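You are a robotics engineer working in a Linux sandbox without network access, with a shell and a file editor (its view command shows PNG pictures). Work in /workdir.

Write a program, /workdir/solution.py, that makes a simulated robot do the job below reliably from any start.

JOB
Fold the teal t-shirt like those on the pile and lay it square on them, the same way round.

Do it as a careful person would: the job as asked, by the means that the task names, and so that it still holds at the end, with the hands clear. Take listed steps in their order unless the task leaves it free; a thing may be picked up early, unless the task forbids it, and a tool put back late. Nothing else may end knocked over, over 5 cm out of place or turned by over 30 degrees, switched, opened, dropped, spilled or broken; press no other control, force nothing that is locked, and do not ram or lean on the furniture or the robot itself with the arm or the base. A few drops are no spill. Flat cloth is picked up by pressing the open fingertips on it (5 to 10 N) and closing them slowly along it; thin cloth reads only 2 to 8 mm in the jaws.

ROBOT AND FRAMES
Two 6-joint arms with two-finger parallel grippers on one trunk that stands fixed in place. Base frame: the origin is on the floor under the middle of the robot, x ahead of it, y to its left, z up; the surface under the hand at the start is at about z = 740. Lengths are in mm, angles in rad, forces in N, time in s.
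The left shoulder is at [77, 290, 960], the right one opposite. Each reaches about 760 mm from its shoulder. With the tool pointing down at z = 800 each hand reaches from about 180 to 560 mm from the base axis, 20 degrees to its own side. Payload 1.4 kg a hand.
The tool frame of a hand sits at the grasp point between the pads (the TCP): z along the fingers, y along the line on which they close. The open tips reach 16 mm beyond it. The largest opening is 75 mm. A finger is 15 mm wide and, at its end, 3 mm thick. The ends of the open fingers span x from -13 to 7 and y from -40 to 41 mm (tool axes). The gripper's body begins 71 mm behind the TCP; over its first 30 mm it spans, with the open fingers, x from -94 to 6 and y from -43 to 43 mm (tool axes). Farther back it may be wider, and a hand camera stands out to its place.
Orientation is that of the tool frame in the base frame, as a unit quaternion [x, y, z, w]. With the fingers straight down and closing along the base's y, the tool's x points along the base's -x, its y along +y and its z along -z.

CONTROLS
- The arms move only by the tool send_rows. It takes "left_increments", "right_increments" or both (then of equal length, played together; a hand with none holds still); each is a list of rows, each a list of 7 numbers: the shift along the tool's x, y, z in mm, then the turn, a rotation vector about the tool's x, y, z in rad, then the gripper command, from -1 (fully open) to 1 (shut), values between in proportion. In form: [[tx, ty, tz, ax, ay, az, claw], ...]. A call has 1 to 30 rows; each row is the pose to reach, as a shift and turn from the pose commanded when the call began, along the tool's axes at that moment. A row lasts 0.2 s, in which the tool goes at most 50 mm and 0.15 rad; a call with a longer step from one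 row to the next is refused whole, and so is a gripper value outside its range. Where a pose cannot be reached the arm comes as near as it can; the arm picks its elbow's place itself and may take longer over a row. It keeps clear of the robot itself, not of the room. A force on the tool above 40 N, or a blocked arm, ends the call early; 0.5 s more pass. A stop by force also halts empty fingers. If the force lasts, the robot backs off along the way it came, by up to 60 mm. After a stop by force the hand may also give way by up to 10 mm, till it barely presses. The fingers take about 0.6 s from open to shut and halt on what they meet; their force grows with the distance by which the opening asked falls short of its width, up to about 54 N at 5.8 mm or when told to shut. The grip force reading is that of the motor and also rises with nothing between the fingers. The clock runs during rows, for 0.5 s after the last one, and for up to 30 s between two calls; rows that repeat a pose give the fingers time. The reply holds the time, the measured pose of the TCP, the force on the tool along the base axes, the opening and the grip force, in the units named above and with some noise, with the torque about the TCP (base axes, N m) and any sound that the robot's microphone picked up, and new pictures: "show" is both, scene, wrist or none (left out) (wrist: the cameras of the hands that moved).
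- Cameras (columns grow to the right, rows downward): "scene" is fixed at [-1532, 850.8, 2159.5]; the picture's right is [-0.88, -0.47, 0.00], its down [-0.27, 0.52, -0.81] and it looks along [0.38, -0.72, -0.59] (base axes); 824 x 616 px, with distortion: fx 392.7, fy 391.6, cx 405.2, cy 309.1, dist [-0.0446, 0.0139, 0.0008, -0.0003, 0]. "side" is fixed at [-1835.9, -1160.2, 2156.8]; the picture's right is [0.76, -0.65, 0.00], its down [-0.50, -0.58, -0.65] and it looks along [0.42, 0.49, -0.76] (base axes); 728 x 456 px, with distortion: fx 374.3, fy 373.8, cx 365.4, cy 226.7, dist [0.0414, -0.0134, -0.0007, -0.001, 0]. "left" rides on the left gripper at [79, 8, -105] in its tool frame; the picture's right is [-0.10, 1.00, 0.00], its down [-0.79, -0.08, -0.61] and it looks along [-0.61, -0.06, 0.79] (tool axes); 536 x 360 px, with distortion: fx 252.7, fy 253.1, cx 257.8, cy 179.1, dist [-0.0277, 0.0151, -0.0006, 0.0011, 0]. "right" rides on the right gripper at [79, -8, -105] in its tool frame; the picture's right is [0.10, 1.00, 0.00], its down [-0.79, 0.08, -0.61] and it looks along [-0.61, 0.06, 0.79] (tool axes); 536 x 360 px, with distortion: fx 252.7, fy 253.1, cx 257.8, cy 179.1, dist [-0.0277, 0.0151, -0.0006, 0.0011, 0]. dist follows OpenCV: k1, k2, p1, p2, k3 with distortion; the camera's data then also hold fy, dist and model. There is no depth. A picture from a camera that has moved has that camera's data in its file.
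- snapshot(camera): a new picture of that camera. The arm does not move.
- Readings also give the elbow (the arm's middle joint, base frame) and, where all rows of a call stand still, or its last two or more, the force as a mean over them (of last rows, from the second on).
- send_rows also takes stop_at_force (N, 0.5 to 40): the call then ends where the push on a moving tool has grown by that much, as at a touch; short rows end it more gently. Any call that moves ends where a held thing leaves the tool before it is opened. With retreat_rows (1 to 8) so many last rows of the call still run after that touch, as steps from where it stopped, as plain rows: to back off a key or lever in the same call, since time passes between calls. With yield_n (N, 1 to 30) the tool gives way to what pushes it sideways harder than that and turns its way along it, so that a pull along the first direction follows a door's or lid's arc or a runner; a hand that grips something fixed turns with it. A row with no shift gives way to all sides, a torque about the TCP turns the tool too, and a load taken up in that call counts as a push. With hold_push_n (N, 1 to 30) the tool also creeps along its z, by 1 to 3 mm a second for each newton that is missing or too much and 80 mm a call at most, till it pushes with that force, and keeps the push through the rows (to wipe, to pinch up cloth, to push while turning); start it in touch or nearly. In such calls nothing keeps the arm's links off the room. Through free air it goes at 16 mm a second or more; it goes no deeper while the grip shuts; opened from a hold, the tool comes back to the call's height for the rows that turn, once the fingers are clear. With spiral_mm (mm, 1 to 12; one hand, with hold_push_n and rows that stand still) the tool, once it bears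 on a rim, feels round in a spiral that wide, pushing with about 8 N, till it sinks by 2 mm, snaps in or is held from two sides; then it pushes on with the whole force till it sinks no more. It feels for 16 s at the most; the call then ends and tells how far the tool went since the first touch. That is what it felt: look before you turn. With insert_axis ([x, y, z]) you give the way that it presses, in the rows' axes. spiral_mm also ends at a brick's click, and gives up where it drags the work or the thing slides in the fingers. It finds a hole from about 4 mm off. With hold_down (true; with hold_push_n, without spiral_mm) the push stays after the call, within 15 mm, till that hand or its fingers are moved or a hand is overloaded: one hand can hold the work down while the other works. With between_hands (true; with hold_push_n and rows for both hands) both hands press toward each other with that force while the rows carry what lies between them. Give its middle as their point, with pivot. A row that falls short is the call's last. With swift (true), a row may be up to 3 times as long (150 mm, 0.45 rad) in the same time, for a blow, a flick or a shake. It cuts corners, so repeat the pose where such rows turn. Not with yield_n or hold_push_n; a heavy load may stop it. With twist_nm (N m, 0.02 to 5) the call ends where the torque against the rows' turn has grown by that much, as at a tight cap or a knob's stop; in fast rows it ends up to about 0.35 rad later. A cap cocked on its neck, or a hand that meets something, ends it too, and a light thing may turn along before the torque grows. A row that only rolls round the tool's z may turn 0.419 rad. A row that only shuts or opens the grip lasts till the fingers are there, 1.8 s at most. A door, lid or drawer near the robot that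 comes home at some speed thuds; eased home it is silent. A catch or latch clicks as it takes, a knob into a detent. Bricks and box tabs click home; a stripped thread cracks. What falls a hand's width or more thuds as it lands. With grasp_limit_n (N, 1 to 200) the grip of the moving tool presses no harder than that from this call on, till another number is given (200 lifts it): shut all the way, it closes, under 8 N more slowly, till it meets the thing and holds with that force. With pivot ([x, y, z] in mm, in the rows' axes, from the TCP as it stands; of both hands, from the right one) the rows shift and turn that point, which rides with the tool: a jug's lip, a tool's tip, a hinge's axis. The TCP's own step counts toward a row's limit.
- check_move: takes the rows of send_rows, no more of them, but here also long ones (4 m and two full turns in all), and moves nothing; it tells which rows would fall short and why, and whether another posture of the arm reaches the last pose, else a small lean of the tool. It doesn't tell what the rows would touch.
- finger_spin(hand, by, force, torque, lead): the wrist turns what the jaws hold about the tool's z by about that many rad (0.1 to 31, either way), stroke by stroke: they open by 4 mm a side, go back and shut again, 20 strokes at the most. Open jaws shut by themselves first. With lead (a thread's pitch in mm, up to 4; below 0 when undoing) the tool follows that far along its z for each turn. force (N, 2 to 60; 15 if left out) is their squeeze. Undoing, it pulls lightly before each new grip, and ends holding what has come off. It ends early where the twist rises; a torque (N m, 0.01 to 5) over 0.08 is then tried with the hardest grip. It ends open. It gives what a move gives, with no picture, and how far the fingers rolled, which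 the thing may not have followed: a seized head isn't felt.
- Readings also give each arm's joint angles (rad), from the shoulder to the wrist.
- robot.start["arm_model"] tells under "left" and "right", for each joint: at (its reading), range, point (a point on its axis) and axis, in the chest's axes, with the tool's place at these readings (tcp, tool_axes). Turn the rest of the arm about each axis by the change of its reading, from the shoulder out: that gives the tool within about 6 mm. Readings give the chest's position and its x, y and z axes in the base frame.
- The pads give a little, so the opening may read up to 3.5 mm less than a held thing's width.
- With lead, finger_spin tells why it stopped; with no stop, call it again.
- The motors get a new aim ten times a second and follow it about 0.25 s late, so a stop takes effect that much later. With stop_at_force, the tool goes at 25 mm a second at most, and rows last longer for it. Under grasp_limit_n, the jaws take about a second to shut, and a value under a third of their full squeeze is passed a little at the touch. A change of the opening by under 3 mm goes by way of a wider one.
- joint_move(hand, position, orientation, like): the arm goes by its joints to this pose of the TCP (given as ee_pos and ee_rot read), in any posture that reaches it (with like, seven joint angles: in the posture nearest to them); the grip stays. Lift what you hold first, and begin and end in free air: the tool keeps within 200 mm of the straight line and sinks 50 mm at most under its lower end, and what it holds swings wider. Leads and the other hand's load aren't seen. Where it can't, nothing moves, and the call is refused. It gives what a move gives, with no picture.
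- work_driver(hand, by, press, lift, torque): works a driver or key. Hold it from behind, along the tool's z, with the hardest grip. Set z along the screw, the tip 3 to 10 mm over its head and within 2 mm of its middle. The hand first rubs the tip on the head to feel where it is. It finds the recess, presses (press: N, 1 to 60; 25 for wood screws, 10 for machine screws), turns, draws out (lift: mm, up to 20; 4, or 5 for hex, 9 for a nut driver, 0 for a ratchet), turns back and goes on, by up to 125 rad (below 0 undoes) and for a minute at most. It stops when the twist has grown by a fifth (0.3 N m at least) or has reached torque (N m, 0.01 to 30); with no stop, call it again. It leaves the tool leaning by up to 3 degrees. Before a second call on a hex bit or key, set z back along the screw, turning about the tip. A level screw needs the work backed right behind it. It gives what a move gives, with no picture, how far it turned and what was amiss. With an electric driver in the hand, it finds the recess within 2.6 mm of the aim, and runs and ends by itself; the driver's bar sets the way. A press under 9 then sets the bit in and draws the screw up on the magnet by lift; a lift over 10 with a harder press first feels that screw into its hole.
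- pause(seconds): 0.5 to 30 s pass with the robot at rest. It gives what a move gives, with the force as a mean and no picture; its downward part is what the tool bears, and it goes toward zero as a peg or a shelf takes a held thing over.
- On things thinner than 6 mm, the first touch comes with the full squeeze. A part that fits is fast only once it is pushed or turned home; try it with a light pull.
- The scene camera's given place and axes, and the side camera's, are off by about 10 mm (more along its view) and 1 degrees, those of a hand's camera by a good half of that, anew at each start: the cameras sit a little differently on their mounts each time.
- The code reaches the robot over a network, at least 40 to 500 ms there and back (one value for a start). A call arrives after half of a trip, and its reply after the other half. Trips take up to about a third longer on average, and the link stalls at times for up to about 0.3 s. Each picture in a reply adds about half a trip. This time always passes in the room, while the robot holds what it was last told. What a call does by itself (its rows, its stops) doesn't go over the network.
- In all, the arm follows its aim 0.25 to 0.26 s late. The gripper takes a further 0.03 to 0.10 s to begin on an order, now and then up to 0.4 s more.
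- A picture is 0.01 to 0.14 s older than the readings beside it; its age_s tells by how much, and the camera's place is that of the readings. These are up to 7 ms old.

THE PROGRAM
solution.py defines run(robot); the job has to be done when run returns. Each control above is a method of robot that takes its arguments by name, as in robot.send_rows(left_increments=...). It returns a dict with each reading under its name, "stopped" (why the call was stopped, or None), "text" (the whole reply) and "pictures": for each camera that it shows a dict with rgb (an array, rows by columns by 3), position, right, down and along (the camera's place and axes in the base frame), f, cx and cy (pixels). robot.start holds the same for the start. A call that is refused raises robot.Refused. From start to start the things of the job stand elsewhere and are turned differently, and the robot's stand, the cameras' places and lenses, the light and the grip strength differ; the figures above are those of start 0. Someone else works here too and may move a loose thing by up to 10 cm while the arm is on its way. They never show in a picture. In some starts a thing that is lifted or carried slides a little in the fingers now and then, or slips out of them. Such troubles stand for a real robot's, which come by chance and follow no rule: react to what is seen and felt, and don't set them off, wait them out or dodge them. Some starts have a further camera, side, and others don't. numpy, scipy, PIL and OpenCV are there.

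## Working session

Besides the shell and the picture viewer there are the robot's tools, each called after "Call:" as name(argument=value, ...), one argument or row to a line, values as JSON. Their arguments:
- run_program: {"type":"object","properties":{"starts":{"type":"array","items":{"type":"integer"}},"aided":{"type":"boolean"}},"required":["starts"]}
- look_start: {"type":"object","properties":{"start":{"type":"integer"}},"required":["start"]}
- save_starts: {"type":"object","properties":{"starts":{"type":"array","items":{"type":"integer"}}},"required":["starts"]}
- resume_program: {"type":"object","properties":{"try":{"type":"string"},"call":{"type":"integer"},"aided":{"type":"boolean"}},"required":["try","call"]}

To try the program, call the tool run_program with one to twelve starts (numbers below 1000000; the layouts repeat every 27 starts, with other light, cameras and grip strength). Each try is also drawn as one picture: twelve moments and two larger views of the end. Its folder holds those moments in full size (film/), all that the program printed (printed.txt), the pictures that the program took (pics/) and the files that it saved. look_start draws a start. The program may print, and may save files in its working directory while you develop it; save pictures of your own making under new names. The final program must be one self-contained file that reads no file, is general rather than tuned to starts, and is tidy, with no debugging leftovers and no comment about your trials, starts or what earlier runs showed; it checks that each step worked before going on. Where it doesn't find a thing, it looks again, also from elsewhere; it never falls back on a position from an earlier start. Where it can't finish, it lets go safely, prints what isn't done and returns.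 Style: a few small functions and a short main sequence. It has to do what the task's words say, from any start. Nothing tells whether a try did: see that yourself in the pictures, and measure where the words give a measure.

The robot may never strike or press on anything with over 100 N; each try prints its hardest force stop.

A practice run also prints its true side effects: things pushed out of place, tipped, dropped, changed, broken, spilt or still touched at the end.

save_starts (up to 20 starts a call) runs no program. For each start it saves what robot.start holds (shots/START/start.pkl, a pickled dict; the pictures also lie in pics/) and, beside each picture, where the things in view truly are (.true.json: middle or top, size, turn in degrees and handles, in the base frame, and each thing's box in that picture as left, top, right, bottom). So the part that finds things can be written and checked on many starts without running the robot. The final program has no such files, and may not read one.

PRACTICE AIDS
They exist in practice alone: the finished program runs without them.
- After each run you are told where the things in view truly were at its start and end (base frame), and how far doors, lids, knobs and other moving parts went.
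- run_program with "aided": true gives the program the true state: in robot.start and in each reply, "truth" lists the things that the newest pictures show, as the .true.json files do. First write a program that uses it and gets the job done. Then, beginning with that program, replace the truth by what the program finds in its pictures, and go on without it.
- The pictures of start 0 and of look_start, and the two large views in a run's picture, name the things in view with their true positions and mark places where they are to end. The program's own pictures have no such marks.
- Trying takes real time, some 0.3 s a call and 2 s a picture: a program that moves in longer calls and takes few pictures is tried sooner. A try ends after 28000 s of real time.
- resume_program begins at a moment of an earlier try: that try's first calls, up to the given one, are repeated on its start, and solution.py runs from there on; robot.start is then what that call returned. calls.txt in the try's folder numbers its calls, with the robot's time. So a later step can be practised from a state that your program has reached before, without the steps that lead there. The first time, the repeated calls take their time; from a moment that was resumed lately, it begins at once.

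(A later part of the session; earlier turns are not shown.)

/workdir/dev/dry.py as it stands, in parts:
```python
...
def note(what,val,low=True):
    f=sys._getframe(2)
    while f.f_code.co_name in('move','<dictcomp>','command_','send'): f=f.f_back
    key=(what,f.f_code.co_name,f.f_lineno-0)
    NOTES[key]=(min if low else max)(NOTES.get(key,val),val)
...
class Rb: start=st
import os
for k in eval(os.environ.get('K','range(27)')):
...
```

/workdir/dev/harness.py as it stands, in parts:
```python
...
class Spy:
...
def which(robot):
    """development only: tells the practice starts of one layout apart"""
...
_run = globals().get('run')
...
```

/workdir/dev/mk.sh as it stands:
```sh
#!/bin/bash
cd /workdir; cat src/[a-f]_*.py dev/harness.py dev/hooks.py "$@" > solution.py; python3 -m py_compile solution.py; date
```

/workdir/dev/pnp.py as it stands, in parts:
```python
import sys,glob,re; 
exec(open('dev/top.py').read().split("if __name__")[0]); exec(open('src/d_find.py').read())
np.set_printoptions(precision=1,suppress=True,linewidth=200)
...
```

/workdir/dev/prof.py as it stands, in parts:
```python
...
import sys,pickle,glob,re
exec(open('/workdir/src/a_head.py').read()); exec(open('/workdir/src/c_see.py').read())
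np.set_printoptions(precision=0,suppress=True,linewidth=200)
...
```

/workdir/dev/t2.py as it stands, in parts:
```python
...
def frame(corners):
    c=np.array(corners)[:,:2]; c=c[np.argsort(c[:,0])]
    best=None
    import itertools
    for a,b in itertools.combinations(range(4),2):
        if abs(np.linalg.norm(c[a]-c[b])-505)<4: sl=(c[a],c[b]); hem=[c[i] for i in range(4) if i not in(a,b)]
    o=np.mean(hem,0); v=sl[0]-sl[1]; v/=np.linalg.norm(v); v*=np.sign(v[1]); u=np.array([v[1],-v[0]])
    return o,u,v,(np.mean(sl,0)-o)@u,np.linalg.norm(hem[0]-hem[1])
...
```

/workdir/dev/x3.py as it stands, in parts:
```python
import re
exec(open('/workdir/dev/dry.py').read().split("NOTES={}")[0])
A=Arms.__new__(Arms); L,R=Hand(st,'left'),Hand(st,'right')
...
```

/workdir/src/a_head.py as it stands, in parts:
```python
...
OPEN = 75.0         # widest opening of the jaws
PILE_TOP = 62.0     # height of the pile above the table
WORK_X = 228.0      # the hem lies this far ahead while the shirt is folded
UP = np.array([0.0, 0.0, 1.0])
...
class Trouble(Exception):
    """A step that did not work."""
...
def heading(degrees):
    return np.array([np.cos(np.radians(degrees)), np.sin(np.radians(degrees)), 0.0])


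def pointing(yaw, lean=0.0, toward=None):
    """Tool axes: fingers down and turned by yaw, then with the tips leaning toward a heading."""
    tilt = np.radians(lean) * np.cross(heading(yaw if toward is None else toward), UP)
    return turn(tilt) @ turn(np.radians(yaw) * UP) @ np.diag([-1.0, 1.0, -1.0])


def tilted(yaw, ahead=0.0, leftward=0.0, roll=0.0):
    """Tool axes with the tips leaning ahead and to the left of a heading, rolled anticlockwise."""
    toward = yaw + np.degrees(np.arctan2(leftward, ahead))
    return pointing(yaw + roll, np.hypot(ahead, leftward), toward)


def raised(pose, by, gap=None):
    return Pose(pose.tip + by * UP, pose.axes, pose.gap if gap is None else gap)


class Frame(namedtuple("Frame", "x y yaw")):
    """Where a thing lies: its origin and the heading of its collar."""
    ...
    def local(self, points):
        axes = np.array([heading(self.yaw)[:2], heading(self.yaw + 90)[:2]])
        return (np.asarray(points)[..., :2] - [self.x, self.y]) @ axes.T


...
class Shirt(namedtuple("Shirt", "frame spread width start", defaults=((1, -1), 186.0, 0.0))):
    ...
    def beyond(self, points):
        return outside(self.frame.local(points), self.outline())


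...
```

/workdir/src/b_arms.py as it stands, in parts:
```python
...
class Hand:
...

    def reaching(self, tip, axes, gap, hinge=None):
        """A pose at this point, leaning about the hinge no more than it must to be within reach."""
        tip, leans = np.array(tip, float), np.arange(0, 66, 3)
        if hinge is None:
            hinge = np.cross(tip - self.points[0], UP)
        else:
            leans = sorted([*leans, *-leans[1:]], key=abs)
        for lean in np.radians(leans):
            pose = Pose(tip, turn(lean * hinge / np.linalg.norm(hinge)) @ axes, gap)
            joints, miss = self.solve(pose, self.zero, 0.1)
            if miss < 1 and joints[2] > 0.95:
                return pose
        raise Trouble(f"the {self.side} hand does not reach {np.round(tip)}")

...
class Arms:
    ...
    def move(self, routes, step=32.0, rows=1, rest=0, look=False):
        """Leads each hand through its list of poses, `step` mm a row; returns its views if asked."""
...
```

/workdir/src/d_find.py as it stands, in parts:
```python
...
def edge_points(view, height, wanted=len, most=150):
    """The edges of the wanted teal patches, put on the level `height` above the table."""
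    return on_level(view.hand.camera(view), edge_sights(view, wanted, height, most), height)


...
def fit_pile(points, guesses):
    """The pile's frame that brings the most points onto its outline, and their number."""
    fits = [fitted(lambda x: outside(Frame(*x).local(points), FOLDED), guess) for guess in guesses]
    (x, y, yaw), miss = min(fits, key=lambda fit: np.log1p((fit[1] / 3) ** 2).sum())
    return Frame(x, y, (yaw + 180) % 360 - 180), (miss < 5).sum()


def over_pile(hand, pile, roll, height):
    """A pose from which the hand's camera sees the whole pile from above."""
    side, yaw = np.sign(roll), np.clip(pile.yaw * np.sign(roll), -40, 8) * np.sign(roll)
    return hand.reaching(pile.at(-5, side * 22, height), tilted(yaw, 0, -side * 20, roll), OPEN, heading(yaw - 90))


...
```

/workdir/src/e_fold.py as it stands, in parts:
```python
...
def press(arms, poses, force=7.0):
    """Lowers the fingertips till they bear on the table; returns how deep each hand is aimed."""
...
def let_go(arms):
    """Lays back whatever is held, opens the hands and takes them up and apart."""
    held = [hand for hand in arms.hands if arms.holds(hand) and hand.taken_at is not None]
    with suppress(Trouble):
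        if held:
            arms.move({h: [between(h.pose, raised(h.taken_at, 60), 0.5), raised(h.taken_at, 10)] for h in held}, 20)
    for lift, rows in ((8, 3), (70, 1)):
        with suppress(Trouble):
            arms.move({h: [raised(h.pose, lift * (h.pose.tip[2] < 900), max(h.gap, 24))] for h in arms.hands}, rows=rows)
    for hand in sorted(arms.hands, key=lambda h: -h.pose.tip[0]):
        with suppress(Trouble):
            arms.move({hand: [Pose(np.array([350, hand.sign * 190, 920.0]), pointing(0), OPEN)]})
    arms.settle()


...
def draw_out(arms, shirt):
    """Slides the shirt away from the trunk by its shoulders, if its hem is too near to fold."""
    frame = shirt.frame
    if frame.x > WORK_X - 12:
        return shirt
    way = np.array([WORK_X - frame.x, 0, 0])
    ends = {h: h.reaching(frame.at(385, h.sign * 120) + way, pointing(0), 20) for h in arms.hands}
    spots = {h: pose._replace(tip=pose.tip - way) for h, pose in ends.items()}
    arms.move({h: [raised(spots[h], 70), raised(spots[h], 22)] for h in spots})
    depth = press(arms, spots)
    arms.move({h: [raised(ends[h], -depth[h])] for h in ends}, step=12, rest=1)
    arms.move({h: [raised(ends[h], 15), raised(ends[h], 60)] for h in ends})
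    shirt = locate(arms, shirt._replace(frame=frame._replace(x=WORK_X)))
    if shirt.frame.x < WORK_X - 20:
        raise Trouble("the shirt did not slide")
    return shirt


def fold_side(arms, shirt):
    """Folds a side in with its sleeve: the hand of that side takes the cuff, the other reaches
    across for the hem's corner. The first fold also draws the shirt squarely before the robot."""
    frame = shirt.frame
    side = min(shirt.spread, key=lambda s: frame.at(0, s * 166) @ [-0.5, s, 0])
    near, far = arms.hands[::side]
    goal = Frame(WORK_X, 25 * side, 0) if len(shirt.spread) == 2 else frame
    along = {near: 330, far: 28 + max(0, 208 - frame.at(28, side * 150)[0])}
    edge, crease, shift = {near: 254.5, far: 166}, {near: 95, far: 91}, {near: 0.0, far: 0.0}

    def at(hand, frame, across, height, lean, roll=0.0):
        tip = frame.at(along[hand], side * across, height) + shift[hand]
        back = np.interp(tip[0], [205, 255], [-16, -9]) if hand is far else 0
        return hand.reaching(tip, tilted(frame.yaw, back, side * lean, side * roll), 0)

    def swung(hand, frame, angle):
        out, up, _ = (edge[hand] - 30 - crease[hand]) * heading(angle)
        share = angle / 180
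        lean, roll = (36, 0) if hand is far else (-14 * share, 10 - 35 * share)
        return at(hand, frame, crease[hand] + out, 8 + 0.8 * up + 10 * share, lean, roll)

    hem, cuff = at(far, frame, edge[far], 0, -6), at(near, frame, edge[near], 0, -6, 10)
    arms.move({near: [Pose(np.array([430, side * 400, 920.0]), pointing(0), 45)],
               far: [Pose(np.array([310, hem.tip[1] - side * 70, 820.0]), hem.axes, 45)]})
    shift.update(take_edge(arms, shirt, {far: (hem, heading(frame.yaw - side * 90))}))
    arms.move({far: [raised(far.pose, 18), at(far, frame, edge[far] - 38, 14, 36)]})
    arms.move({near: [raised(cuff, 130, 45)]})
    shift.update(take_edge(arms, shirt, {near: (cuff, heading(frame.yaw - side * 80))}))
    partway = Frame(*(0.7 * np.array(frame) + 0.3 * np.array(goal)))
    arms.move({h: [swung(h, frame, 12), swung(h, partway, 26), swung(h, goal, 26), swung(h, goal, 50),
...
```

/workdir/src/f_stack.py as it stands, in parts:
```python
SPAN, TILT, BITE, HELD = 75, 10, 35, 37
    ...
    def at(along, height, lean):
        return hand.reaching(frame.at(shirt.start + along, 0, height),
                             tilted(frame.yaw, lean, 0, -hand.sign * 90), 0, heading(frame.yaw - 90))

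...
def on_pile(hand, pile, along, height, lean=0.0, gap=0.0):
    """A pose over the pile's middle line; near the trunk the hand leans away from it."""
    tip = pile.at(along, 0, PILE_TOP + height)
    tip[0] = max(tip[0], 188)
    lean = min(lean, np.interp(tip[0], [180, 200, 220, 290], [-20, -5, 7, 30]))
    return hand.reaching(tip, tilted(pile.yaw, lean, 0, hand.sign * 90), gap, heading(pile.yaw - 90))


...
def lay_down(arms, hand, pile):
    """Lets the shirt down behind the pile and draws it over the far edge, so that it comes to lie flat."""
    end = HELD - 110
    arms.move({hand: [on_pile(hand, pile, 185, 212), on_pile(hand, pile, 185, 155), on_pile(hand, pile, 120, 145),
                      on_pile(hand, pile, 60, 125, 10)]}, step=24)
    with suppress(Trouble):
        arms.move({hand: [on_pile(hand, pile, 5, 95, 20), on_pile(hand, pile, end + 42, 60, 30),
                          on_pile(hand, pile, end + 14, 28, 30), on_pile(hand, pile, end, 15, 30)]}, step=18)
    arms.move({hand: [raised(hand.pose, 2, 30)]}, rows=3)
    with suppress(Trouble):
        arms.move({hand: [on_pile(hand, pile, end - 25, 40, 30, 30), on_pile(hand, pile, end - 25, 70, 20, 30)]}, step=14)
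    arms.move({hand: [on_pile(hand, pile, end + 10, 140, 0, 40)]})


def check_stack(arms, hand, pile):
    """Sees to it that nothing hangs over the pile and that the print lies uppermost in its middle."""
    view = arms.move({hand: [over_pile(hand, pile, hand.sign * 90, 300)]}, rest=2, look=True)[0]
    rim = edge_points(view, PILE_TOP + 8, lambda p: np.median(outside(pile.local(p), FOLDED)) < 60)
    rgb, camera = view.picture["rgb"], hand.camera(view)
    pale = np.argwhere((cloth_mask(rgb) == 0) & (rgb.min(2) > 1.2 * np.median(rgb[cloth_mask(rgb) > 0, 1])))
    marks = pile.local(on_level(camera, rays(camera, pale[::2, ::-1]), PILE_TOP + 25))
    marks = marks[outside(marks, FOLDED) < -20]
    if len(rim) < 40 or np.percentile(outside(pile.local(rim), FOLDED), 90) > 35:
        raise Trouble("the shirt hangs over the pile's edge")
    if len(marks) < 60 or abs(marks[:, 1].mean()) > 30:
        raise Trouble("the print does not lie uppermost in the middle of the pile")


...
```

```bash
cd /workdir && cat runs/02[1]_*/log.txt runs/01[3-9]_*/log.txt | grep '^\[' | sed -E 's/^\[[0-9]+\] [a-z_]+ t=[0-9.]+ real [0-9]+//; s/[lr]:\[[^]]*\] F\[[^]]*\] w[-0-9.]+//g; s/[0-9.]+/N/g' | sed 's/^ *//' | cut -c1-150 | sort | uniq -c | sort -rn | head -20; sed -n '/^> find_pile/,$p' runs/021_start3/log.txt | cut -c1-200
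```

```text
   1869 
     39 [N] snapshot t=None real N taken
     24 left hand out of reach, approached as far as the arm can: row N (row N: the arm would meet the other arm; short by N mm and N rad)
     22 stops so far: N, the hardest at N N
     10 right hand out of reach, approached as far as the arm can: row N (row N: the arm would meet the other arm; short by N mm and N rad)
     10 left hand out of reach, approached as far as the arm can: row N (row N: the arm would meet the robot's body; short by N mm and N rad)
      6 the right forearm leant on something, up to N N
      4 right hand out of reach, approached as far as the arm can: row N (row N: the arm would meet the other arm; short by N mm and N rad) the right forearm 
      3 stops so far: N, the hardest at N N stopped in row N (right hand): the force on the tool passed its limit at N N (the readings are from after the stop
      3 right hand out of reach, approached as far as the arm can: row N (row N: the arm would meet the robot's body; short by N mm and N rad)
      3 left hand out of reach, approached as far as the arm can: row N (row N: the arm would meet the other arm; short by N mm and N rad) the right forearm l
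      2 left hand out of reach, approached as far as the arm can: row N (row N: the arm would meet the other arm; short by N mm and N rad) right hand out of r
      1 left hand out of reach, approached as far as the arm can: row N (row N: the arm would meet the other arm; short by N mm and N rad) the right upper arm
> find_pile
[50] send_rows t=120.8 real 4 r:[377.8, -482.2, 1003.0] F[-0.4, 0.0, -1.5] w74.6
       find_pile r aim [ 380. -480.  990.] err [-3.2  1.1 -3.6]
[51] send_rows t=123.9 real 3 r:[463.3, -323.4, 1001.1] F[-2.8, -1.3, -0.8] w74.6
       find_pile r aim [ 463.7 -332.   990. ] err [-1.3  4.9 -3. ]
< find_pile ['right', '[ 467.3 -345.   -12.8]']
> hang_up
[52] send_rows t=127.7 real 3 l:[399.1, 394.8, 933.2] F[1.1, 0.1, 0.1] w75.0 r:[432.1, -5.5, 903.4] F[-3.2, -4.0, -1.5] w74.6
       hang_up r aim [433.   -5.9 890. ] err [-1.3  2.  -0.3] l aim [400. 390. 920.] err [-0.2  1.  -2.5]
> take_edge
[53] send_rows t=129.4 real 4 r:[458.3, -10.0, 810.5] F[0.3, 0.8, 0.7] w74.6
       take_edge r aim [460.9  -4.6 798.5] err [-2.7 -3.8 -0.9]
    fit edge_shift ['[-2.  -0.1]', 'miss[1.6 3.3 4.4]']
[54] send_rows t=130.6 real 2 r:[454.9, -9.5, 779.3] F[0.6, 0.4, -0.1] w74.6
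       take_edge r aim [458.9  -4.7 766.5] err [-4.6 -2.6 -0.3]
> press
[55] send_rows t=131.8 real 11 r:[456.9, -7.6, 762.7] F[-0.2, -0.9, 7.8] w74.5
       press r aim [458.9  -4.7 744.5] err [-2.5 -0.7  5.3]
< press {'r': 2.0}
[56] send_rows t=133.9 real 28 r:[469.3, -3.7, 762.0] F[-3.1, -1.4, 3.6] w6.9
       take_edge r aim [465.9  -4.3 738. ] err [ 3.5  3.1 11.4]
< take_edge {'r': '[-2.  -0.1  0. ]'}
[57] send_rows t=135.0 real 13 r:[471.4, -4.2, 771.7] F[3.0, 3.4, -1.1] w6.8
       hang_up r aim [473.  -4. 765.] err [-1.4  2.  -6. ]
[58] send_rows t=137.8 real 29 r:[477.6, -0.1, 987.7] F[-0.4, 0.3, -2.0] w6.4
       hang_up r aim [482.9  -3.6 985. ] err [-0.4  5.3 -9.1]
< hang_up None
> carry_over
[59] send_rows t=145.3 real 77 r:[606.9, -352.7, 1017.6] F[-1.8, -0.8, -0.5] w5.3
[60] send_rows t=146.6 real 20 r:[635.7, -388.9, 1014.9] F[-3.6, 1.6, -0.9] w5.3
       carry_over r aim [ 647.7 -385.9 1014. ] err [-4.5 -1.4 -9.1]
< carry_over [ 467.3 -345.   -12.8]
> lay_down
[61] send_rows t=149.9 real 33 r:[527.1, -363.4, 934.8] F[4.3, -0.9, 0.3] w4.3
       lay_down r aim [ 525.8 -358.3  927. ] err [ 1.8 -2.6 -6.3]
[62] send_rows t=153.0 real 36 r:[396.1, -331.5, 834.2] F[2.0, -1.7, -0.6] w4.3
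       lay_down r aim [ 396.1 -328.9  817. ] err [ 2.6 -1.2  3.8]
[63] send_rows t=154.3 real 12 r:[391.6, -330.0, 833.1] F[1.6, -1.1, -1.8] w29.8
       lay_down r aim [ 396.1 -328.9  819. ] err [-2.1  0.   0.2]
[64] send_rows t=156.2 real 14 r:[376.7, -326.1, 888.9] F[-2.6, 0.1, -0.7] w29.8
       lay_down r aim [ 371.7 -323.3  872. ] err [ 6.3 -1.2  0.6]
[65] send_rows t=158.2 real 3 r:[408.5, -334.3, 957.9] F[-1.7, 0.7, -0.7] w39.6
       lay_down r aim [ 405.8 -331.1  942. ] err [-0.8 -0.7 -0.7]
< lay_down None
> check_stack
[66] send_rows t=160.4 real 2 r:[454.9, -377.9, 1053.0] F[-3.4, 2.2, -1.8] w74.7
       check_stack r aim [ 457.5 -365.4 1040. ] err [ 0.4 -3.9 -1.9]
    truth {'centre': [469.0, -347.0, 819.0], 'corners': [[555.0, -454.0, 798.0], [590.0, -292.0, 802.0], [413.0, -239.0, 812.0], [374.0, -429.0, 822.0]], 'top_z': 849.0}
< check_stack None
```

```bash
cd /workdir && python3 - <<'E'
import re
def sub(f,a,b):
    s=open(f).read(); assert s.count(a)==1,(f,a,s.count(a)); open(f,'w').write(s.replace(a,b))
sub('src/a_head.py','WORK_X = 228.0 ','WORK_X = 240.0 ')
sub('src/b_arms.py','''    def reaching(self, tip, axes, gap, hinge=None):
        """A pose at this point, leaning about the hinge no more than it must to be within reach."""
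        tip, leans = np.array(tip, float), np.arange(0, 66, 3)''','''    def reaching(self, tip, axes, gap, hinge=None, bent=0.95):
        """A pose at this point that leans about the hinge just enough to keep the elbow bent."""
        tip, leans = np.array(tip, float), np.arange(0, 66, 2)''')
sub('src/b_arms.py','joints[2] > 0.95','joints[2] > bent')
sub('src/e_fold.py','key=lambda h: -h.pose.tip[0]','key=lambda h: h.sign * h.pose.tip[1]')
sub('src/e_fold.py','''    if frame.x > WORK_X - 12:
        return shirt
    way = np.array([WORK_X - frame.x, 0, 0])''','''    if frame.x > WORK_X - 24:
        return shirt
    way = np.array([WORK_X - 12 - frame.x, 0, 0])''')
sub('src/e_fold.py','''frame._replace(x=WORK_X)))
    if shirt.frame.x < WORK_X - 20:''','''frame._replace(x=frame.x + way[0])))
    if shirt.frame.x < WORK_X - 32:''')
sub('src/e_fold.py','''across for the hem's corner. The first fold also draws the shirt squarely before the robot."""''','''across for the hem's corner. As they lift, they draw the shirt squarely before the robot."""''')
sub('src/e_fold.py','goal = Frame(WORK_X, 25 * side, 0) if len(shirt.spread) == 2 else frame','goal = Frame(WORK_X, side * (50 if len(shirt.spread) == 2 else 8), 0)')
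sub('src/e_fold.py','edge, crease, shift = {near: 254.5, far: 166}, {near: 95, far: 91}, {near: 0.0, far: 0.0}','edge, crease, shift = {near: 254.5, far: 166}, 90, {near: 0.0, far: 0.0}')
sub('src/e_fold.py','''        back = np.interp(tip[0], [205, 255], [-16, -9]) if hand is far else 0
        return hand.reaching(tip, tilted(frame.yaw, back, side * lean, side * roll), 0)''','''        back, bent = (np.interp(tip[0], [235, 290], [-13, -5]), 0.72) if hand is far else (0, 0.95)
        return hand.reaching(tip, tilted(frame.yaw, back, side * lean, side * roll), 0, bent=bent)''')
sub('src/e_fold.py','(edge[hand] - 30 - crease[hand])','(edge[hand] - 30 - crease)')
sub('src/e_fold.py','crease[hand] + out','crease + out')
s=open('src/d_find.py').read(); s=s[:s.index('def over_pile')]+'''def over_pile(hand, pile):
    """A pose from which the hand's camera sees the whole pile from above."""
    yaw = hand.sign * np.clip(hand.sign * pile.yaw, -8, 40)
    return hand.reaching(pile.at(-5, -hand.sign * 22, 260), tilted(yaw, 0, hand.sign * 20, -hand.sign * 90),
                         OPEN, heading(yaw - 90))


def find_pile(arms, shirt):
    """The hand on the pile's side, and the pile's frame as seen from right above it."""
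    def apart(points):
        return np.median(shirt.beyond(points)) > 90 and np.ptp(points, axis=0).max() < 400

    for hand, x, y in [(h, x, y) for x, y in ((380, 480), (280, 560), (450, 360)) for h in arms.hands[::-1]]:
        pose, last = hand.reaching([x, hand.sign * y, 990], pointing(-hand.sign * 90), OPEN), None
        for _ in range(4):
            points = edge_points(arms.move({hand: [pose]}, rest=2, look=True)[0], 48, apart)
            if len(points) < 60:
                break
            middle = (points.min(0) + points.max(0))[:2] / 2
            pile, count = fit_pile(points, [(*middle, yaw) for yaw in range(0, 360, 45)])
            if count < 0.6 * len(points):
                pile = Frame(*middle, 0)
            elif last and np.hypot(*last.local(middle)) < 40:
                return hand, pile
            pose, last = over_pile(hand, pile), pile
    raise Trouble("the pile is not to be seen")
'''
open('src/d_find.py','w').write(s)
sub('src/f_stack.py','over_pile(hand, pile, hand.sign * 90, 300)','over_pile(hand, pile)')
sub('dev/dry.py','over_pile(hand, pile, hand.sign * 90, 300)','over_pile(hand, pile)')
sub('dev/dry.py',"    if e>8:","    if j[2]<0.9: note('elbow',round(float(j[2]),2))\n    if e>8:")
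E
cat >> dev/dry.py <<'E'
E
sed -i 's/^edge_shift=lambda.*/edge_shift=lambda *a:np.zeros(3)\n_press=press\ndef press(arms,poses):\n    if sys._getframe(1).f_code.co_name=="take_edge":\n        for h,p in poses.items():\n            w=sys._getframe(1).f_locals["grips"][h][1]; y=p.axes[:,1]*np.sign(p.axes[:,1]@w); print("   %s(%d,%d)%+.0f"%(h.side[0],p.tip[0],p.tip[1],np.degrees(np.arcsin(y[2]))),end="")\n    return _press(arms,poses)/' dev/dry.py
(K="range(0,27,2)" python3 dev/dry.py > /tmp/d1 2>&1 &  K="range(1,27,2)" python3 dev/dry.py > /tmp/d2 2>&1; wait); cat /tmp/d1 /tmp/d2
```

```text
   l(239,-85)+6   r(532,-206)+7   r(268,102)+4   l(572,191)+11   l(253,70)-0   r(253,-54)-0   r(486,8)+100 [199.  70.  -6.] [ 400. -393.   18.]  elbow:draw_out:623=0.88 elbow:overview:460=0.64 elbow:fold_side:652=0.85 elbow:take_edge:570=0.57 elbow:fold_side:656=0.59 elbow:take_edge:572=0.69 elbow:take_edge:576=0.64 elbow:fold_side:659=0.9 elbow:fold_side:666=0.62 elbow:press:543=0.71 elbow:fold_in_half:689=0.48 elbow:hang_up:705=0.48 elbow:hang_up:708=0.85
   l(238,-110)+2   r(530,-233)+7   r(268,102)+4   l(572,191)+11   l(253,70)-0   r(253,-54)-0   r(486,8)+102 [181.  44.  -7.] [ 387. -470.    6.]  elbow:draw_out:623=0.89 elbow:overview:460=0.64 elbow:fold_side:652=0.79 elbow:take_edge:570=0.57 elbow:take_edge:572=0.69 elbow:press:543=0.71 elbow:fold_side:656=0.66 elbow:take_edge:576=0.64 elbow:fold_side:666=0.62 elbow:fold_in_half:689=0.48 elbow:hang_up:705=0.48 elbow:hang_up:708=0.85 miss:check_stack:48=167
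   l(246,-105)+2   r(545,-212)+8   r(268,102)+4   l(572,191)+11   l(253,70)-0   r(253,-54)-0   r(486,8)+104 [189.  48.  -3.] [ 342. -377.    4.]  elbow:fold_side:656=0.64 elbow:take_edge:570=0.57 elbow:take_edge:576=0.64 elbow:fold_side:666=0.62 elbow:overview:460=0.64 elbow:take_edge:572=0.69 elbow:press:543=0.71 elbow:fold_in_half:689=0.48 elbow:hang_up:705=0.48 elbow:hang_up:708=0.85 miss:check_stack:48=184
   l(264,-102)+4   r(572,-174)+10   r(268,102)+4   l(572,191)+11   l(253,70)-0   r(253,-54)-0   r(486,8)+106 [173.  48.   3.] [ 333. -413.  -21.]  elbow:draw_out:623=0.88 elbow:overview:460=0.64 elbow:take_edge:570=0.57 elbow:fold_side:656=0.61 elbow:take_edge:576=0.64 elbow:fold_side:666=0.62 elbow:take_edge:572=0.69 elbow:press:543=0.71 elbow:fold_in_half:689=0.48 elbow:hang_up:705=0.48 elbow:hang_up:708=0.85
   l(262,-129)-1   r(570,-205)+9   r(268,102)+4   l(572,191)+11   l(253,70)-0   r(253,-54)-0   r(486,8)+108 [185.  22.   2.] [ 315. -420.  -10.]  elbow:draw_out:623=0.89 elbow:fold_side:656=0.56 elbow:take_edge:570=0.57 elbow:take_edge:576=0.64 elbow:fold_side:666=0.62 elbow:overview:460=0.64 elbow:take_edge:572=0.69 elbow:press:543=0.71 elbow:fold_in_half:689=0.48 elbow:hang_up:705=0.48 elbow:hang_up:708=0.85 miss:check_stack:48=190
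   l(259,-65)+6   r(565,-148)+11   r(268,102)+4   l(572,191)+11   l(253,70)-0   r(253,-54)-0   r(486,8)+1010 [198.  86.   1.] [ 329. -372.  -24.]  elbow:draw_out:623=0.88 elbow:fold_side:656=0.7 elbow:take_edge:570=0.57 elbow:take_edge:576=0.64 elbow:fold_side:666=0.62 elbow:overview:460=0.64 elbow:take_edge:572=0.69 elbow:press:543=0.71 elbow:fold_in_half:689=0.48 elbow:hang_up:705=0.48 elbow:hang_up:708=0.85
   l(303,-134)-2   r(619,-122)+9   r(268,102)+4   l(572,191)+11   l(253,70)-0   r(253,-54)-0   r(486,8)+1012 [215.   1.  19.] [ 407. -407.    5.]  elbow:overview:460=0.64 elbow:take_edge:570=0.57 elbow:fold_side:656=0.71 elbow:fold_side:666=0.62 elbow:take_edge:572=0.69 elbow:press:543=0.71 elbow:fold_in_half:689=0.48 elbow:hang_up:705=0.48 elbow:take_edge:576=0.64 elbow:hang_up:708=0.85 miss:check_stack:48=182
   l(246,-78)+6   r(545,-185)+8   r(268,102)+4   l(572,191)+11   l(253,70)-0   r(253,-54)-0   r(486,8)+1014 [187.  76.  -3.] [ 373. -398.   -2.]  elbow:fold_side:656=0.58 elbow:take_edge:570=0.57 elbow:take_edge:572=0.69 elbow:take_edge:576=0.64 elbow:fold_side:666=0.62 elbow:overview:460=0.64 elbow:press:543=0.71 elbow:fold_in_half:689=0.48 elbow:hang_up:705=0.48 elbow:hang_up:708=0.85 miss:check_stack:48=183
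   l(287,-34)+6   r(593,-117)+14   r(268,102)+4   l(572,191)+11   l(253,70)-0   r(253,-54)-0   r(486,8)+1016 [256. 118.   1.] [ 383. -320.  -12.]  elbow:fold_side:656=0.58 elbow:take_edge:570=0.57 elbow:take_edge:572=0.69 elbow:press:543=0.71 elbow:take_edge:576=0.64 elbow:fold_side:659=0.88 elbow:fold_side:666=0.62 elbow:overview:460=0.64 elbow:fold_in_half:689=0.48 elbow:hang_up:705=0.48 elbow:hang_up:708=0.85
   l(258,-117)+2   r(563,-202)+10   r(268,102)+4   l(572,191)+11   l(253,70)-0   r(253,-54)-0   r(486,8)+1018 [166.  34.   1.] [ 316. -399.  -12.]  elbow:take_edge:570=0.57 elbow:take_edge:572=0.69 elbow:press:543=0.71 elbow:fold_side:656=0.7 elbow:fold_side:666=0.62 elbow:overview:460=0.64 elbow:fold_in_half:689=0.48 elbow:hang_up:705=0.48 elbow:take_edge:576=0.64 elbow:hang_up:708=0.85
   l(238,-9)+6   r(506,-179)+6   r(268,102)+4   l(572,191)+11   l(253,70)-0   r(253,-54)-0   r(486,8)+1020 [254. 145. -16.] [ 443. -431.   22.]  elbow:fold_side:666=0.62 elbow:overview:460=0.64 elbow:take_edge:570=0.57 elbow:take_edge:572=0.69 elbow:press:543=0.71 elbow:fold_side:656=0.71 elbow:fold_in_half:689=0.48 elbow:hang_up:705=0.48 elbow:take_edge:576=0.64 elbow:hang_up:708=0.85
   l(249,-103)+4   r(549,-204)+9   r(268,102)+4   l(572,191)+11   l(253,70)-0   r(253,-54)-0   r(486,8)+1022 [194.  50.  -2.] [ 410. -397.   27.]  elbow:draw_out:623=0.87 elbow:fold_side:652=0.87 elbow:take_edge:570=0.57 elbow:take_edge:572=0.69 elbow:press:543=0.71 elbow:fold_side:656=0.68 elbow:fold_side:666=0.62 elbow:overview:460=0.64 elbow:fold_in_half:689=0.48 elbow:hang_up:705=0.48 elbow:take_edge:576=0.64 elbow:hang_up:708=0.85
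   l(267,35)+6   r(557,-93)+13   r(268,102)+4   l(572,191)+11   l(253,70)-0   r(253,-54)-0   r(486,8)+1024 [260. 190.  -8.] [ 442. -328.   24.]  elbow:fold_side:656=0.6 elbow:take_edge:570=0.57 elbow:take_edge:572=0.69 elbow:press:543=0.71 elbow:take_edge:576=0.64 elbow:fold_side:659=0.85 elbow:fold_side:666=0.62 elbow:overview:460=0.64 elbow:fold_in_half:689=0.48 elbow:hang_up:705=0.48 elbow:hang_up:708=0.85
   l(247,66)+6   r(517,-99)+7   r(268,102)+4   l(572,191)+11   l(253,70)-0   r(253,-54)-0   r(486,8)+1026 [261. 222. -15.] [ 372. -325.   -1.]  elbow:fold_side:656=0.67 elbow:take_edge:570=0.57 elbow:take_edge:572=0.69 elbow:take_edge:576=0.64 elbow:fold_side:659=0.88 elbow:fold_side:666=0.62 elbow:overview:460=0.64 elbow:press:543=0.71 elbow:fold_in_half:689=0.48 elbow:hang_up:705=0.48 elbow:hang_up:708=0.85
   l(278,-113)+1   r(585,-194)+11   r(268,102)+4   l(572,191)+11   l(253,70)-0   r(253,-54)-0   r(486,8)+101 [246.  38.   2.] [ 378. -379.   20.]  elbow:fold_side:656=0.62 elbow:take_edge:570=0.57 elbow:take_edge:576=0.64 elbow:fold_side:666=0.62 elbow:overview:460=0.64 elbow:take_edge:572=0.69 elbow:press:543=0.71 elbow:fold_in_half:689=0.48 elbow:hang_up:705=0.48 elbow:hang_up:708=0.85
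   l(293,-62)+6   r(605,-120)+14   r(268,102)+4   l(572,191)+11   l(253,70)-0   r(253,-54)-0   r(486,8)+103 [250.  86.   6.] [ 459. -346.  -14.]  elbow:fold_side:656=0.65 elbow:take_edge:570=0.57 elbow:take_edge:576=0.64 elbow:fold_side:666=0.62 elbow:overview:460=0.64 elbow:take_edge:572=0.69 elbow:press:543=0.71 elbow:fold_in_half:689=0.48 elbow:hang_up:705=0.48 elbow:hang_up:708=0.85 miss:check_stack:48=14
   l(254,-91)+6   r(558,-183)+10   r(268,102)+4   l(572,191)+11   l(253,70)-0   r(253,-54)-0   r(486,8)+105 [208.  62.  -1.] [ 366. -410.  -26.]  elbow:draw_out:623=0.87 elbow:take_edge:570=0.57 elbow:fold_side:656=0.62 elbow:take_edge:576=0.64 elbow:fold_side:666=0.62 elbow:overview:460=0.64 elbow:take_edge:572=0.69 elbow:press:543=0.71 elbow:fold_in_half:689=0.48 elbow:hang_up:705=0.48 elbow:hang_up:708=0.85
   l(263,-99)+4   r(571,-173)+10   r(268,102)+4   l(572,191)+11   l(253,70)-0   r(253,-54)-0   r(486,8)+107 [216.  52.   3.] [ 343. -419.   18.]  elbow:draw_out:623=0.87 elbow:overview:460=0.64 elbow:fold_side:656=0.64 elbow:take_edge:570=0.57 elbow:take_edge:576=0.64 elbow:fold_side:666=0.62 elbow:take_edge:572=0.69 elbow:press:543=0.71 elbow:fold_in_half:689=0.48 elbow:hang_up:705=0.48 elbow:hang_up:708=0.85
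   l(265,-49)+6   r(566,-148)+12   r(268,102)+4   l(572,191)+11   l(253,70)-0   r(253,-54)-0   r(486,8)+109 [242. 104.  -2.] [ 450. -330.    4.]  elbow:fold_side:656=0.71 elbow:take_edge:570=0.57 elbow:take_edge:576=0.64 elbow:fold_side:666=0.62 elbow:overview:460=0.64 elbow:take_edge:572=0.69 elbow:press:543=0.71 elbow:fold_in_half:689=0.48 elbow:hang_up:705=0.48 elbow:hang_up:708=0.85 miss:check_stack:48=11
   l(249,-66)+6   r(549,-168)+9   r(268,102)+4   l(572,191)+11   l(253,70)-0   r(253,-54)-0   r(486,8)+1011 [191.  87.  -2.] [ 361. -405.    1.]  elbow:fold_side:656=0.6 elbow:take_edge:570=0.57 elbow:take_edge:576=0.64 elbow:fold_side:666=0.62 elbow:overview:460=0.64 elbow:take_edge:572=0.69 elbow:press:543=0.71 elbow:fold_in_half:689=0.48 elbow:hang_up:705=0.48 elbow:hang_up:708=0.85 miss:check_stack:48=175
   l(279,-122)+0   r(594,-162)+10   r(268,102)+4   l(572,191)+11   l(253,70)-0   r(253,-54)-0   r(486,8)+1013 [188.  24.   9.] [ 355. -415.  -32.]  elbow:draw_out:623=0.89 elbow:fold_side:656=0.59 elbow:take_edge:570=0.57 elbow:take_edge:576=0.64 elbow:fold_side:666=0.62 elbow:overview:460=0.64 elbow:take_edge:572=0.69 elbow:press:543=0.71 elbow:fold_in_half:689=0.48 elbow:hang_up:705=0.48 elbow:hang_up:708=0.85
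   l(244,-100)+4   r(542,-210)+8   r(268,102)+4   l(572,191)+11   l(253,70)-0   r(253,-54)-0   r(486,8)+1015 [202.  54.  -4.] [ 299. -431.    8.]  elbow:overview:460=0.64 elbow:fold_side:652=0.86 elbow:take_edge:570=0.57 elbow:fold_side:656=0.7 elbow:fold_side:666=0.62 elbow:take_edge:572=0.69 elbow:press:543=0.71 elbow:fold_in_half:689=0.48 elbow:hang_up:705=0.48 elbow:take_edge:576=0.64 elbow:hang_up:708=0.85 miss:check_stack:48=145
   l(263,-106)+4   r(571,-180)+10   r(268,102)+4   l(572,191)+11   l(253,70)-0   r(253,-54)-0   r(486,8)+1017 [212.  44.   3.] [ 371. -382.   24.]  elbow:overview:460=0.64 elbow:take_edge:570=0.57 elbow:take_edge:572=0.69 elbow:press:543=0.71 elbow:fold_side:656=0.65 elbow:take_edge:576=0.64 elbow:fold_side:666=0.62 elbow:fold_in_half:689=0.48 elbow:hang_up:705=0.48 elbow:hang_up:708=0.85
   l(303,-83)+6   r(619,-71)+12   r(268,102)+4   l(572,191)+11   l(253,70)-0   r(253,-54)-0   r(486,8)+1019 [210.  52.  19.] [ 284. -314.  -13.]  elbow:overview:460=0.64 elbow:fold_side:656=0.64 elbow:take_edge:570=0.57 elbow:take_edge:576=0.64 elbow:fold_side:666=0.62 elbow:take_edge:572=0.69 elbow:press:543=0.71 elbow:fold_in_half:689=0.48 elbow:hang_up:705=0.48 elbow:hang_up:708=0.85
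   r(236,119)+1   l(528,242)+7   l(268,-102)+4   r(572,-191)+11   l(253,54)-0   r(253,-70)-0   r(486,-8)+1021 [226. -35.   7.] [ 441. -473.  -17.]  elbow:fold_side:652=0.79 elbow:take_edge:570=0.76 elbow:take_edge:572=0.85 elbow:press:543=0.86 elbow:fold_side:656=0.7 elbow:fold_side:666=0.62 elbow:overview:460=0.64 elbow:fold_in_half:689=0.48 elbow:hang_up:705=0.7 elbow:take_edge:576=0.81 miss:check_stack:48=14
   l(286,-60)+6   r(602,-86)+13   r(268,102)+4   l(572,191)+11   l(253,70)-0   r(253,-54)-0   r(486,8)+1023 [202.  84.  12.] [ 271. -313.   -3.]  elbow:draw_out:623=0.85 elbow:fold_side:656=0.63 elbow:take_edge:570=0.57 elbow:take_edge:576=0.64 elbow:fold_side:666=0.62 elbow:overview:460=0.64 elbow:take_edge:572=0.69 elbow:press:543=0.71 elbow:fold_in_half:689=0.48 elbow:hang_up:705=0.48 elbow:hang_up:708=0.85
   l(256,-131)-1   r(561,-219)+9   r(268,102)+4   l(572,191)+11   l(253,70)-0   r(253,-54)-0   r(486,8)+1025 [204.  20.   0.] [ 346. -409.   -5.]  elbow:draw_out:623=0.9 elbow:take_edge:570=0.57 elbow:fold_side:656=0.62 elbow:take_edge:576=0.64 elbow:fold_side:666=0.62 elbow:overview:460=0.64 elbow:take_edge:572=0.69 elbow:press:543=0.71 elbow:fold_in_half:689=0.48 elbow:hang_up:705=0.48 elbow:hang_up:708=0.85 miss:check_stack:48=195
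```

```bash
cd /workdir && python3 - <<'E'
def sub(f,a,b):
    s=open(f).read(); assert s.count(a)==1,(f,a,s.count(a)); open(f,'w').write(s.replace(a,b))
sub('src/e_fold.py','at(far, frame, edge[far], 0, -6)','at(far, frame, edge[far], 0, -3)')
sub('src/f_stack.py','''    arms.move({hand: [on_pile(hand, pile, end + 10, 140, 0, 40)]})
''','''    arms.move({hand: [on_pile(hand, pile, end + 10, 140, 0, 40),
                      hand.reaching(pile.at(0, 0, PILE_TOP + 130), pointing(pile.yaw), 10)]})


def smooth(arms, hand, pile):
    """Spreads the collar end, which hanging draws together, by opening the jaws on it."""
    for along in (65, 10):
        pose = hand.reaching(pile.at(along, 0, PILE_TOP + 12), pointing(pile.yaw), 6, heading(pile.yaw - 90))
        arms.move({hand: [raised(pose, 60), raised(pose, 25)]})
        depth = press(arms, {hand: pose}, 5)[hand]
        arms.move({hand: [raised(pose, -depth, OPEN)]}, rows=7)
        arms.move({hand: [raised(pose, 25, OPEN), raised(pose, 60, OPEN)]})
''')
E
cat > dev/t13.py <<'E'
for n in ('smooth',): traced(n)
_stack=stack
def stack(arms, shirt):
    mark(arms,'pack',shirt=[tuple(shirt.frame),*shirt[1:]])
    hand,pile=_stack(arms,shirt)
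    try: check_stack(arms,hand,pile)
    except Trouble: pass
    arms.move({hand:[hand.reaching(pile.at(0, 0, PILE_TOP + 130), pointing(pile.yaw), 10)]})
    smooth(arms,hand,pile)
    return hand,pile
def main(robot):
    global SPAN,TILT,BITE,HELD
    k=which(robot)
    if k in (0,12,15,19,21,24): SPAN,TILT,BITE,HELD=60,18,20,22
    _run(Spy(robot))
E
cat > /tmp/pre.py <<'E'
mark=lambda *a,**k:None
traced=lambda n:None
E
cat > /tmp/post.py <<'E'
import builtins
E
sed -i 's/^import os$/import os\nmark=lambda *a,**k:None/; s/if j\[2\]<0.9:/if j[2]<0.9 and os.environ.get("E"):/' dev/dry.py
sed -i 's/^_press=press/_press=press\nfind_pile=lambda arms,s:(arms.move({arms.right:[arms.right.reaching([380,-480,990],pointing(90),OPEN),over_pile(arms.right,PILE)]}),(arms.right,PILE))[1]/' dev/dry.py
cat > /tmp/t13d.py <<'E'
traced=lambda n:None
E
(K="range(0,27,2)" python3 dev/dry.py /tmp/t13d.py dev/t13.py > /tmp/d1 2>&1 &  K="range(1,27,2)" python3 dev/dry.py /tmp/t13d.py dev/t13.py > /tmp/d2 2>&1; wait); cat /tmp/d1 /tmp/d2 | sed -E 's/ +r\(268.*r\(4[0-9]+,-?[0-9]+\)\+[0-9]{2}/ /' | cut -c1-200
```

```text
   l(239,-85)+3   r(532,-206)+7 Traceback (most recent call last):
  File "/workdir/dev/dry.py", line 60, in <module>
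    try: main(Rb); r=''
         ~~~~^^^^
  File "<string>", line 897, in main
  File "<string>", line 810, in run
  File "<string>", line 794, in attempt
  File "<string>", line 891, in stack
  File "<string>", line 762, in smooth
TypeError: press() takes 2 positional arguments but 3 were given
   l(278,-113)+1   r(585,-194)+11 Traceback (most recent call last):
  File "/workdir/dev/dry.py", line 60, in <module>
    try: main(Rb); r=''
         ~~~~^^^^
  File "<string>", line 897, in main
  File "<string>", line 810, in run
  File "<string>", line 794, in attempt
  File "<string>", line 891, in stack
  File "<string>", line 762, in smooth
TypeError: press() takes 2 positional arguments but 3 were given
```

```bash
cd /workdir && sed -i 's/^def press(arms,poses):/def press(arms,poses,*a):/; s/return _press(arms,poses)/return _press(arms,poses,*a)/' dev/dry.py
(K="range(0,27,2)" python3 dev/dry.py /tmp/t13d.py dev/t13.py > /tmp/d1 2>&1 &  K="range(1,27,2)" python3 dev/dry.py /tmp/t13d.py dev/t13.py > /tmp/d2 2>&1; wait); cat /tmp/d1 /tmp/d2 | sed -E 's/ +[lr]\(268.*r\(4[0-9]+,-?[0-9]+\)\+[0-9]{2}/ /' | cut -c1-200
```

```text
   l(239,-85)+3   r(532,-206)+7 0 [199.  70.  -6.] [ 400. -393.   18.]  
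   l(238,-110)+1   r(530,-233)+7 2 [181.  44.  -7.] [ 387. -470.    6.]  
   l(246,-105)+3   r(545,-212)+8 4 [189.  48.  -3.] [ 342. -377.    4.]  
   l(264,-102)+3   r(572,-174)+10 6 [173.  48.   3.] [ 333. -413.  -21.]  
   l(262,-129)-1   r(570,-205)+9 8 [185.  22.   2.] [ 315. -420.  -10.]  
   l(259,-65)+3   r(565,-148)+11 10 [198.  86.   1.] [ 329. -372.  -24.]  
   l(303,-134)-3   r(619,-122)+9 12 [215.   1.  19.] [ 407. -407.    5.]  
   l(246,-78)+3   r(545,-185)+8 14 [187.  76.  -3.] [ 373. -398.   -2.]  
   l(287,-34)+3   r(593,-117)+14 16 [256. 118.   1.] [ 383. -320.  -12.]  
   l(258,-117)+1   r(563,-202)+10 18 [166.  34.   1.] [ 316. -399.  -12.]  
   l(238,-9)+3   r(506,-179)+6 20 [254. 145. -16.] [ 443. -431.   22.]  
   l(249,-103)+3   r(549,-204)+9 22 [194.  50.  -2.] [ 410. -397.   27.]  
   l(267,35)+3   r(557,-93)+13 24 [260. 190.  -8.] [ 442. -328.   24.]  
   l(247,66)+3   r(517,-99)+7 26 [261. 222. -15.] [ 372. -325.   -1.]  
   l(278,-113)+1   r(585,-194)+11 1 [246.  38.   2.] [ 378. -379.   20.]  
   l(293,-62)+3   r(605,-120)+14 3 [250.  86.   6.] [ 459. -346.  -14.]  
   l(254,-91)+3   r(558,-183)+10 5 [208.  62.  -1.] [ 366. -410.  -26.]  
   l(263,-99)+3   r(571,-173)+10 7 [216.  52.   3.] [ 343. -419.   18.]  
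   l(265,-49)+3   r(566,-148)+12 9 [242. 104.  -2.] [ 450. -330.    4.]  
   l(249,-66)+3   r(549,-168)+9 11 [191.  87.  -2.] [ 361. -405.    1.]  
   l(279,-122)+1   r(594,-162)+10 13 [188.  24.   9.] [ 355. -415.  -32.]  
   l(244,-100)+3   r(542,-210)+8 15 [202.  54.  -4.] [ 299. -431.    8.]  
   l(263,-106)+3   r(571,-180)+10 17 [212.  44.   3.] [ 371. -382.   24.]  
   l(303,-83)+3   r(619,-71)+12 19 [210.  52.  19.] [ 284. -314.  -13.]  
   r(236,119)-1   l(528,242)+7 21 [226. -35.   7.] [ 441. -473.  -17.]  
   l(286,-60)+3   r(602,-86)+13 23 [202.  84.  12.] [ 271. -313.   -3.]  
   l(256,-131)-3   r(561,-219)+9 25 [204.  20.   0.] [ 346. -409.   -5.]  
```

```bash
cd /workdir && sed -i 's/\[-13, -5\]), 0.72)/[-13, -5]), 0.62)/' src/e_fold.py && K="[12,25,21,8]" python3 dev/dry.py /tmp/t13d.py dev/t13.py | cut -c1-250; dev/mk.sh dev/t13.py
```

```text
   l(303,-134)-1   r(619,-122)+9   r(268,102)+3   l(572,191)+11   l(253,70)-0   r(253,-54)-0   r(478,8)+1812 [215.   1.  19.] [ 407. -407.    5.]  
   l(256,-131)-1   r(561,-219)+9   r(268,102)+3   l(572,191)+11   l(253,70)-0   r(253,-54)-0   r(478,8)+1825 [204.  20.   0.] [ 346. -409.   -5.]  
   r(236,119)+1   l(528,242)+7   l(268,-102)+3   r(572,-191)+11   l(253,54)-0   r(253,-70)-0   r(478,-8)+1821 [226. -35.   7.] [ 441. -473.  -17.]  
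   l(262,-129)-1   r(570,-205)+9   r(268,102)+3   l(572,191)+11   l(253,70)-0   r(253,-54)-0   r(478,8)+188 [185.  22.   2.] [ 315. -420.  -10.]  
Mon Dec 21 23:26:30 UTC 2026
```

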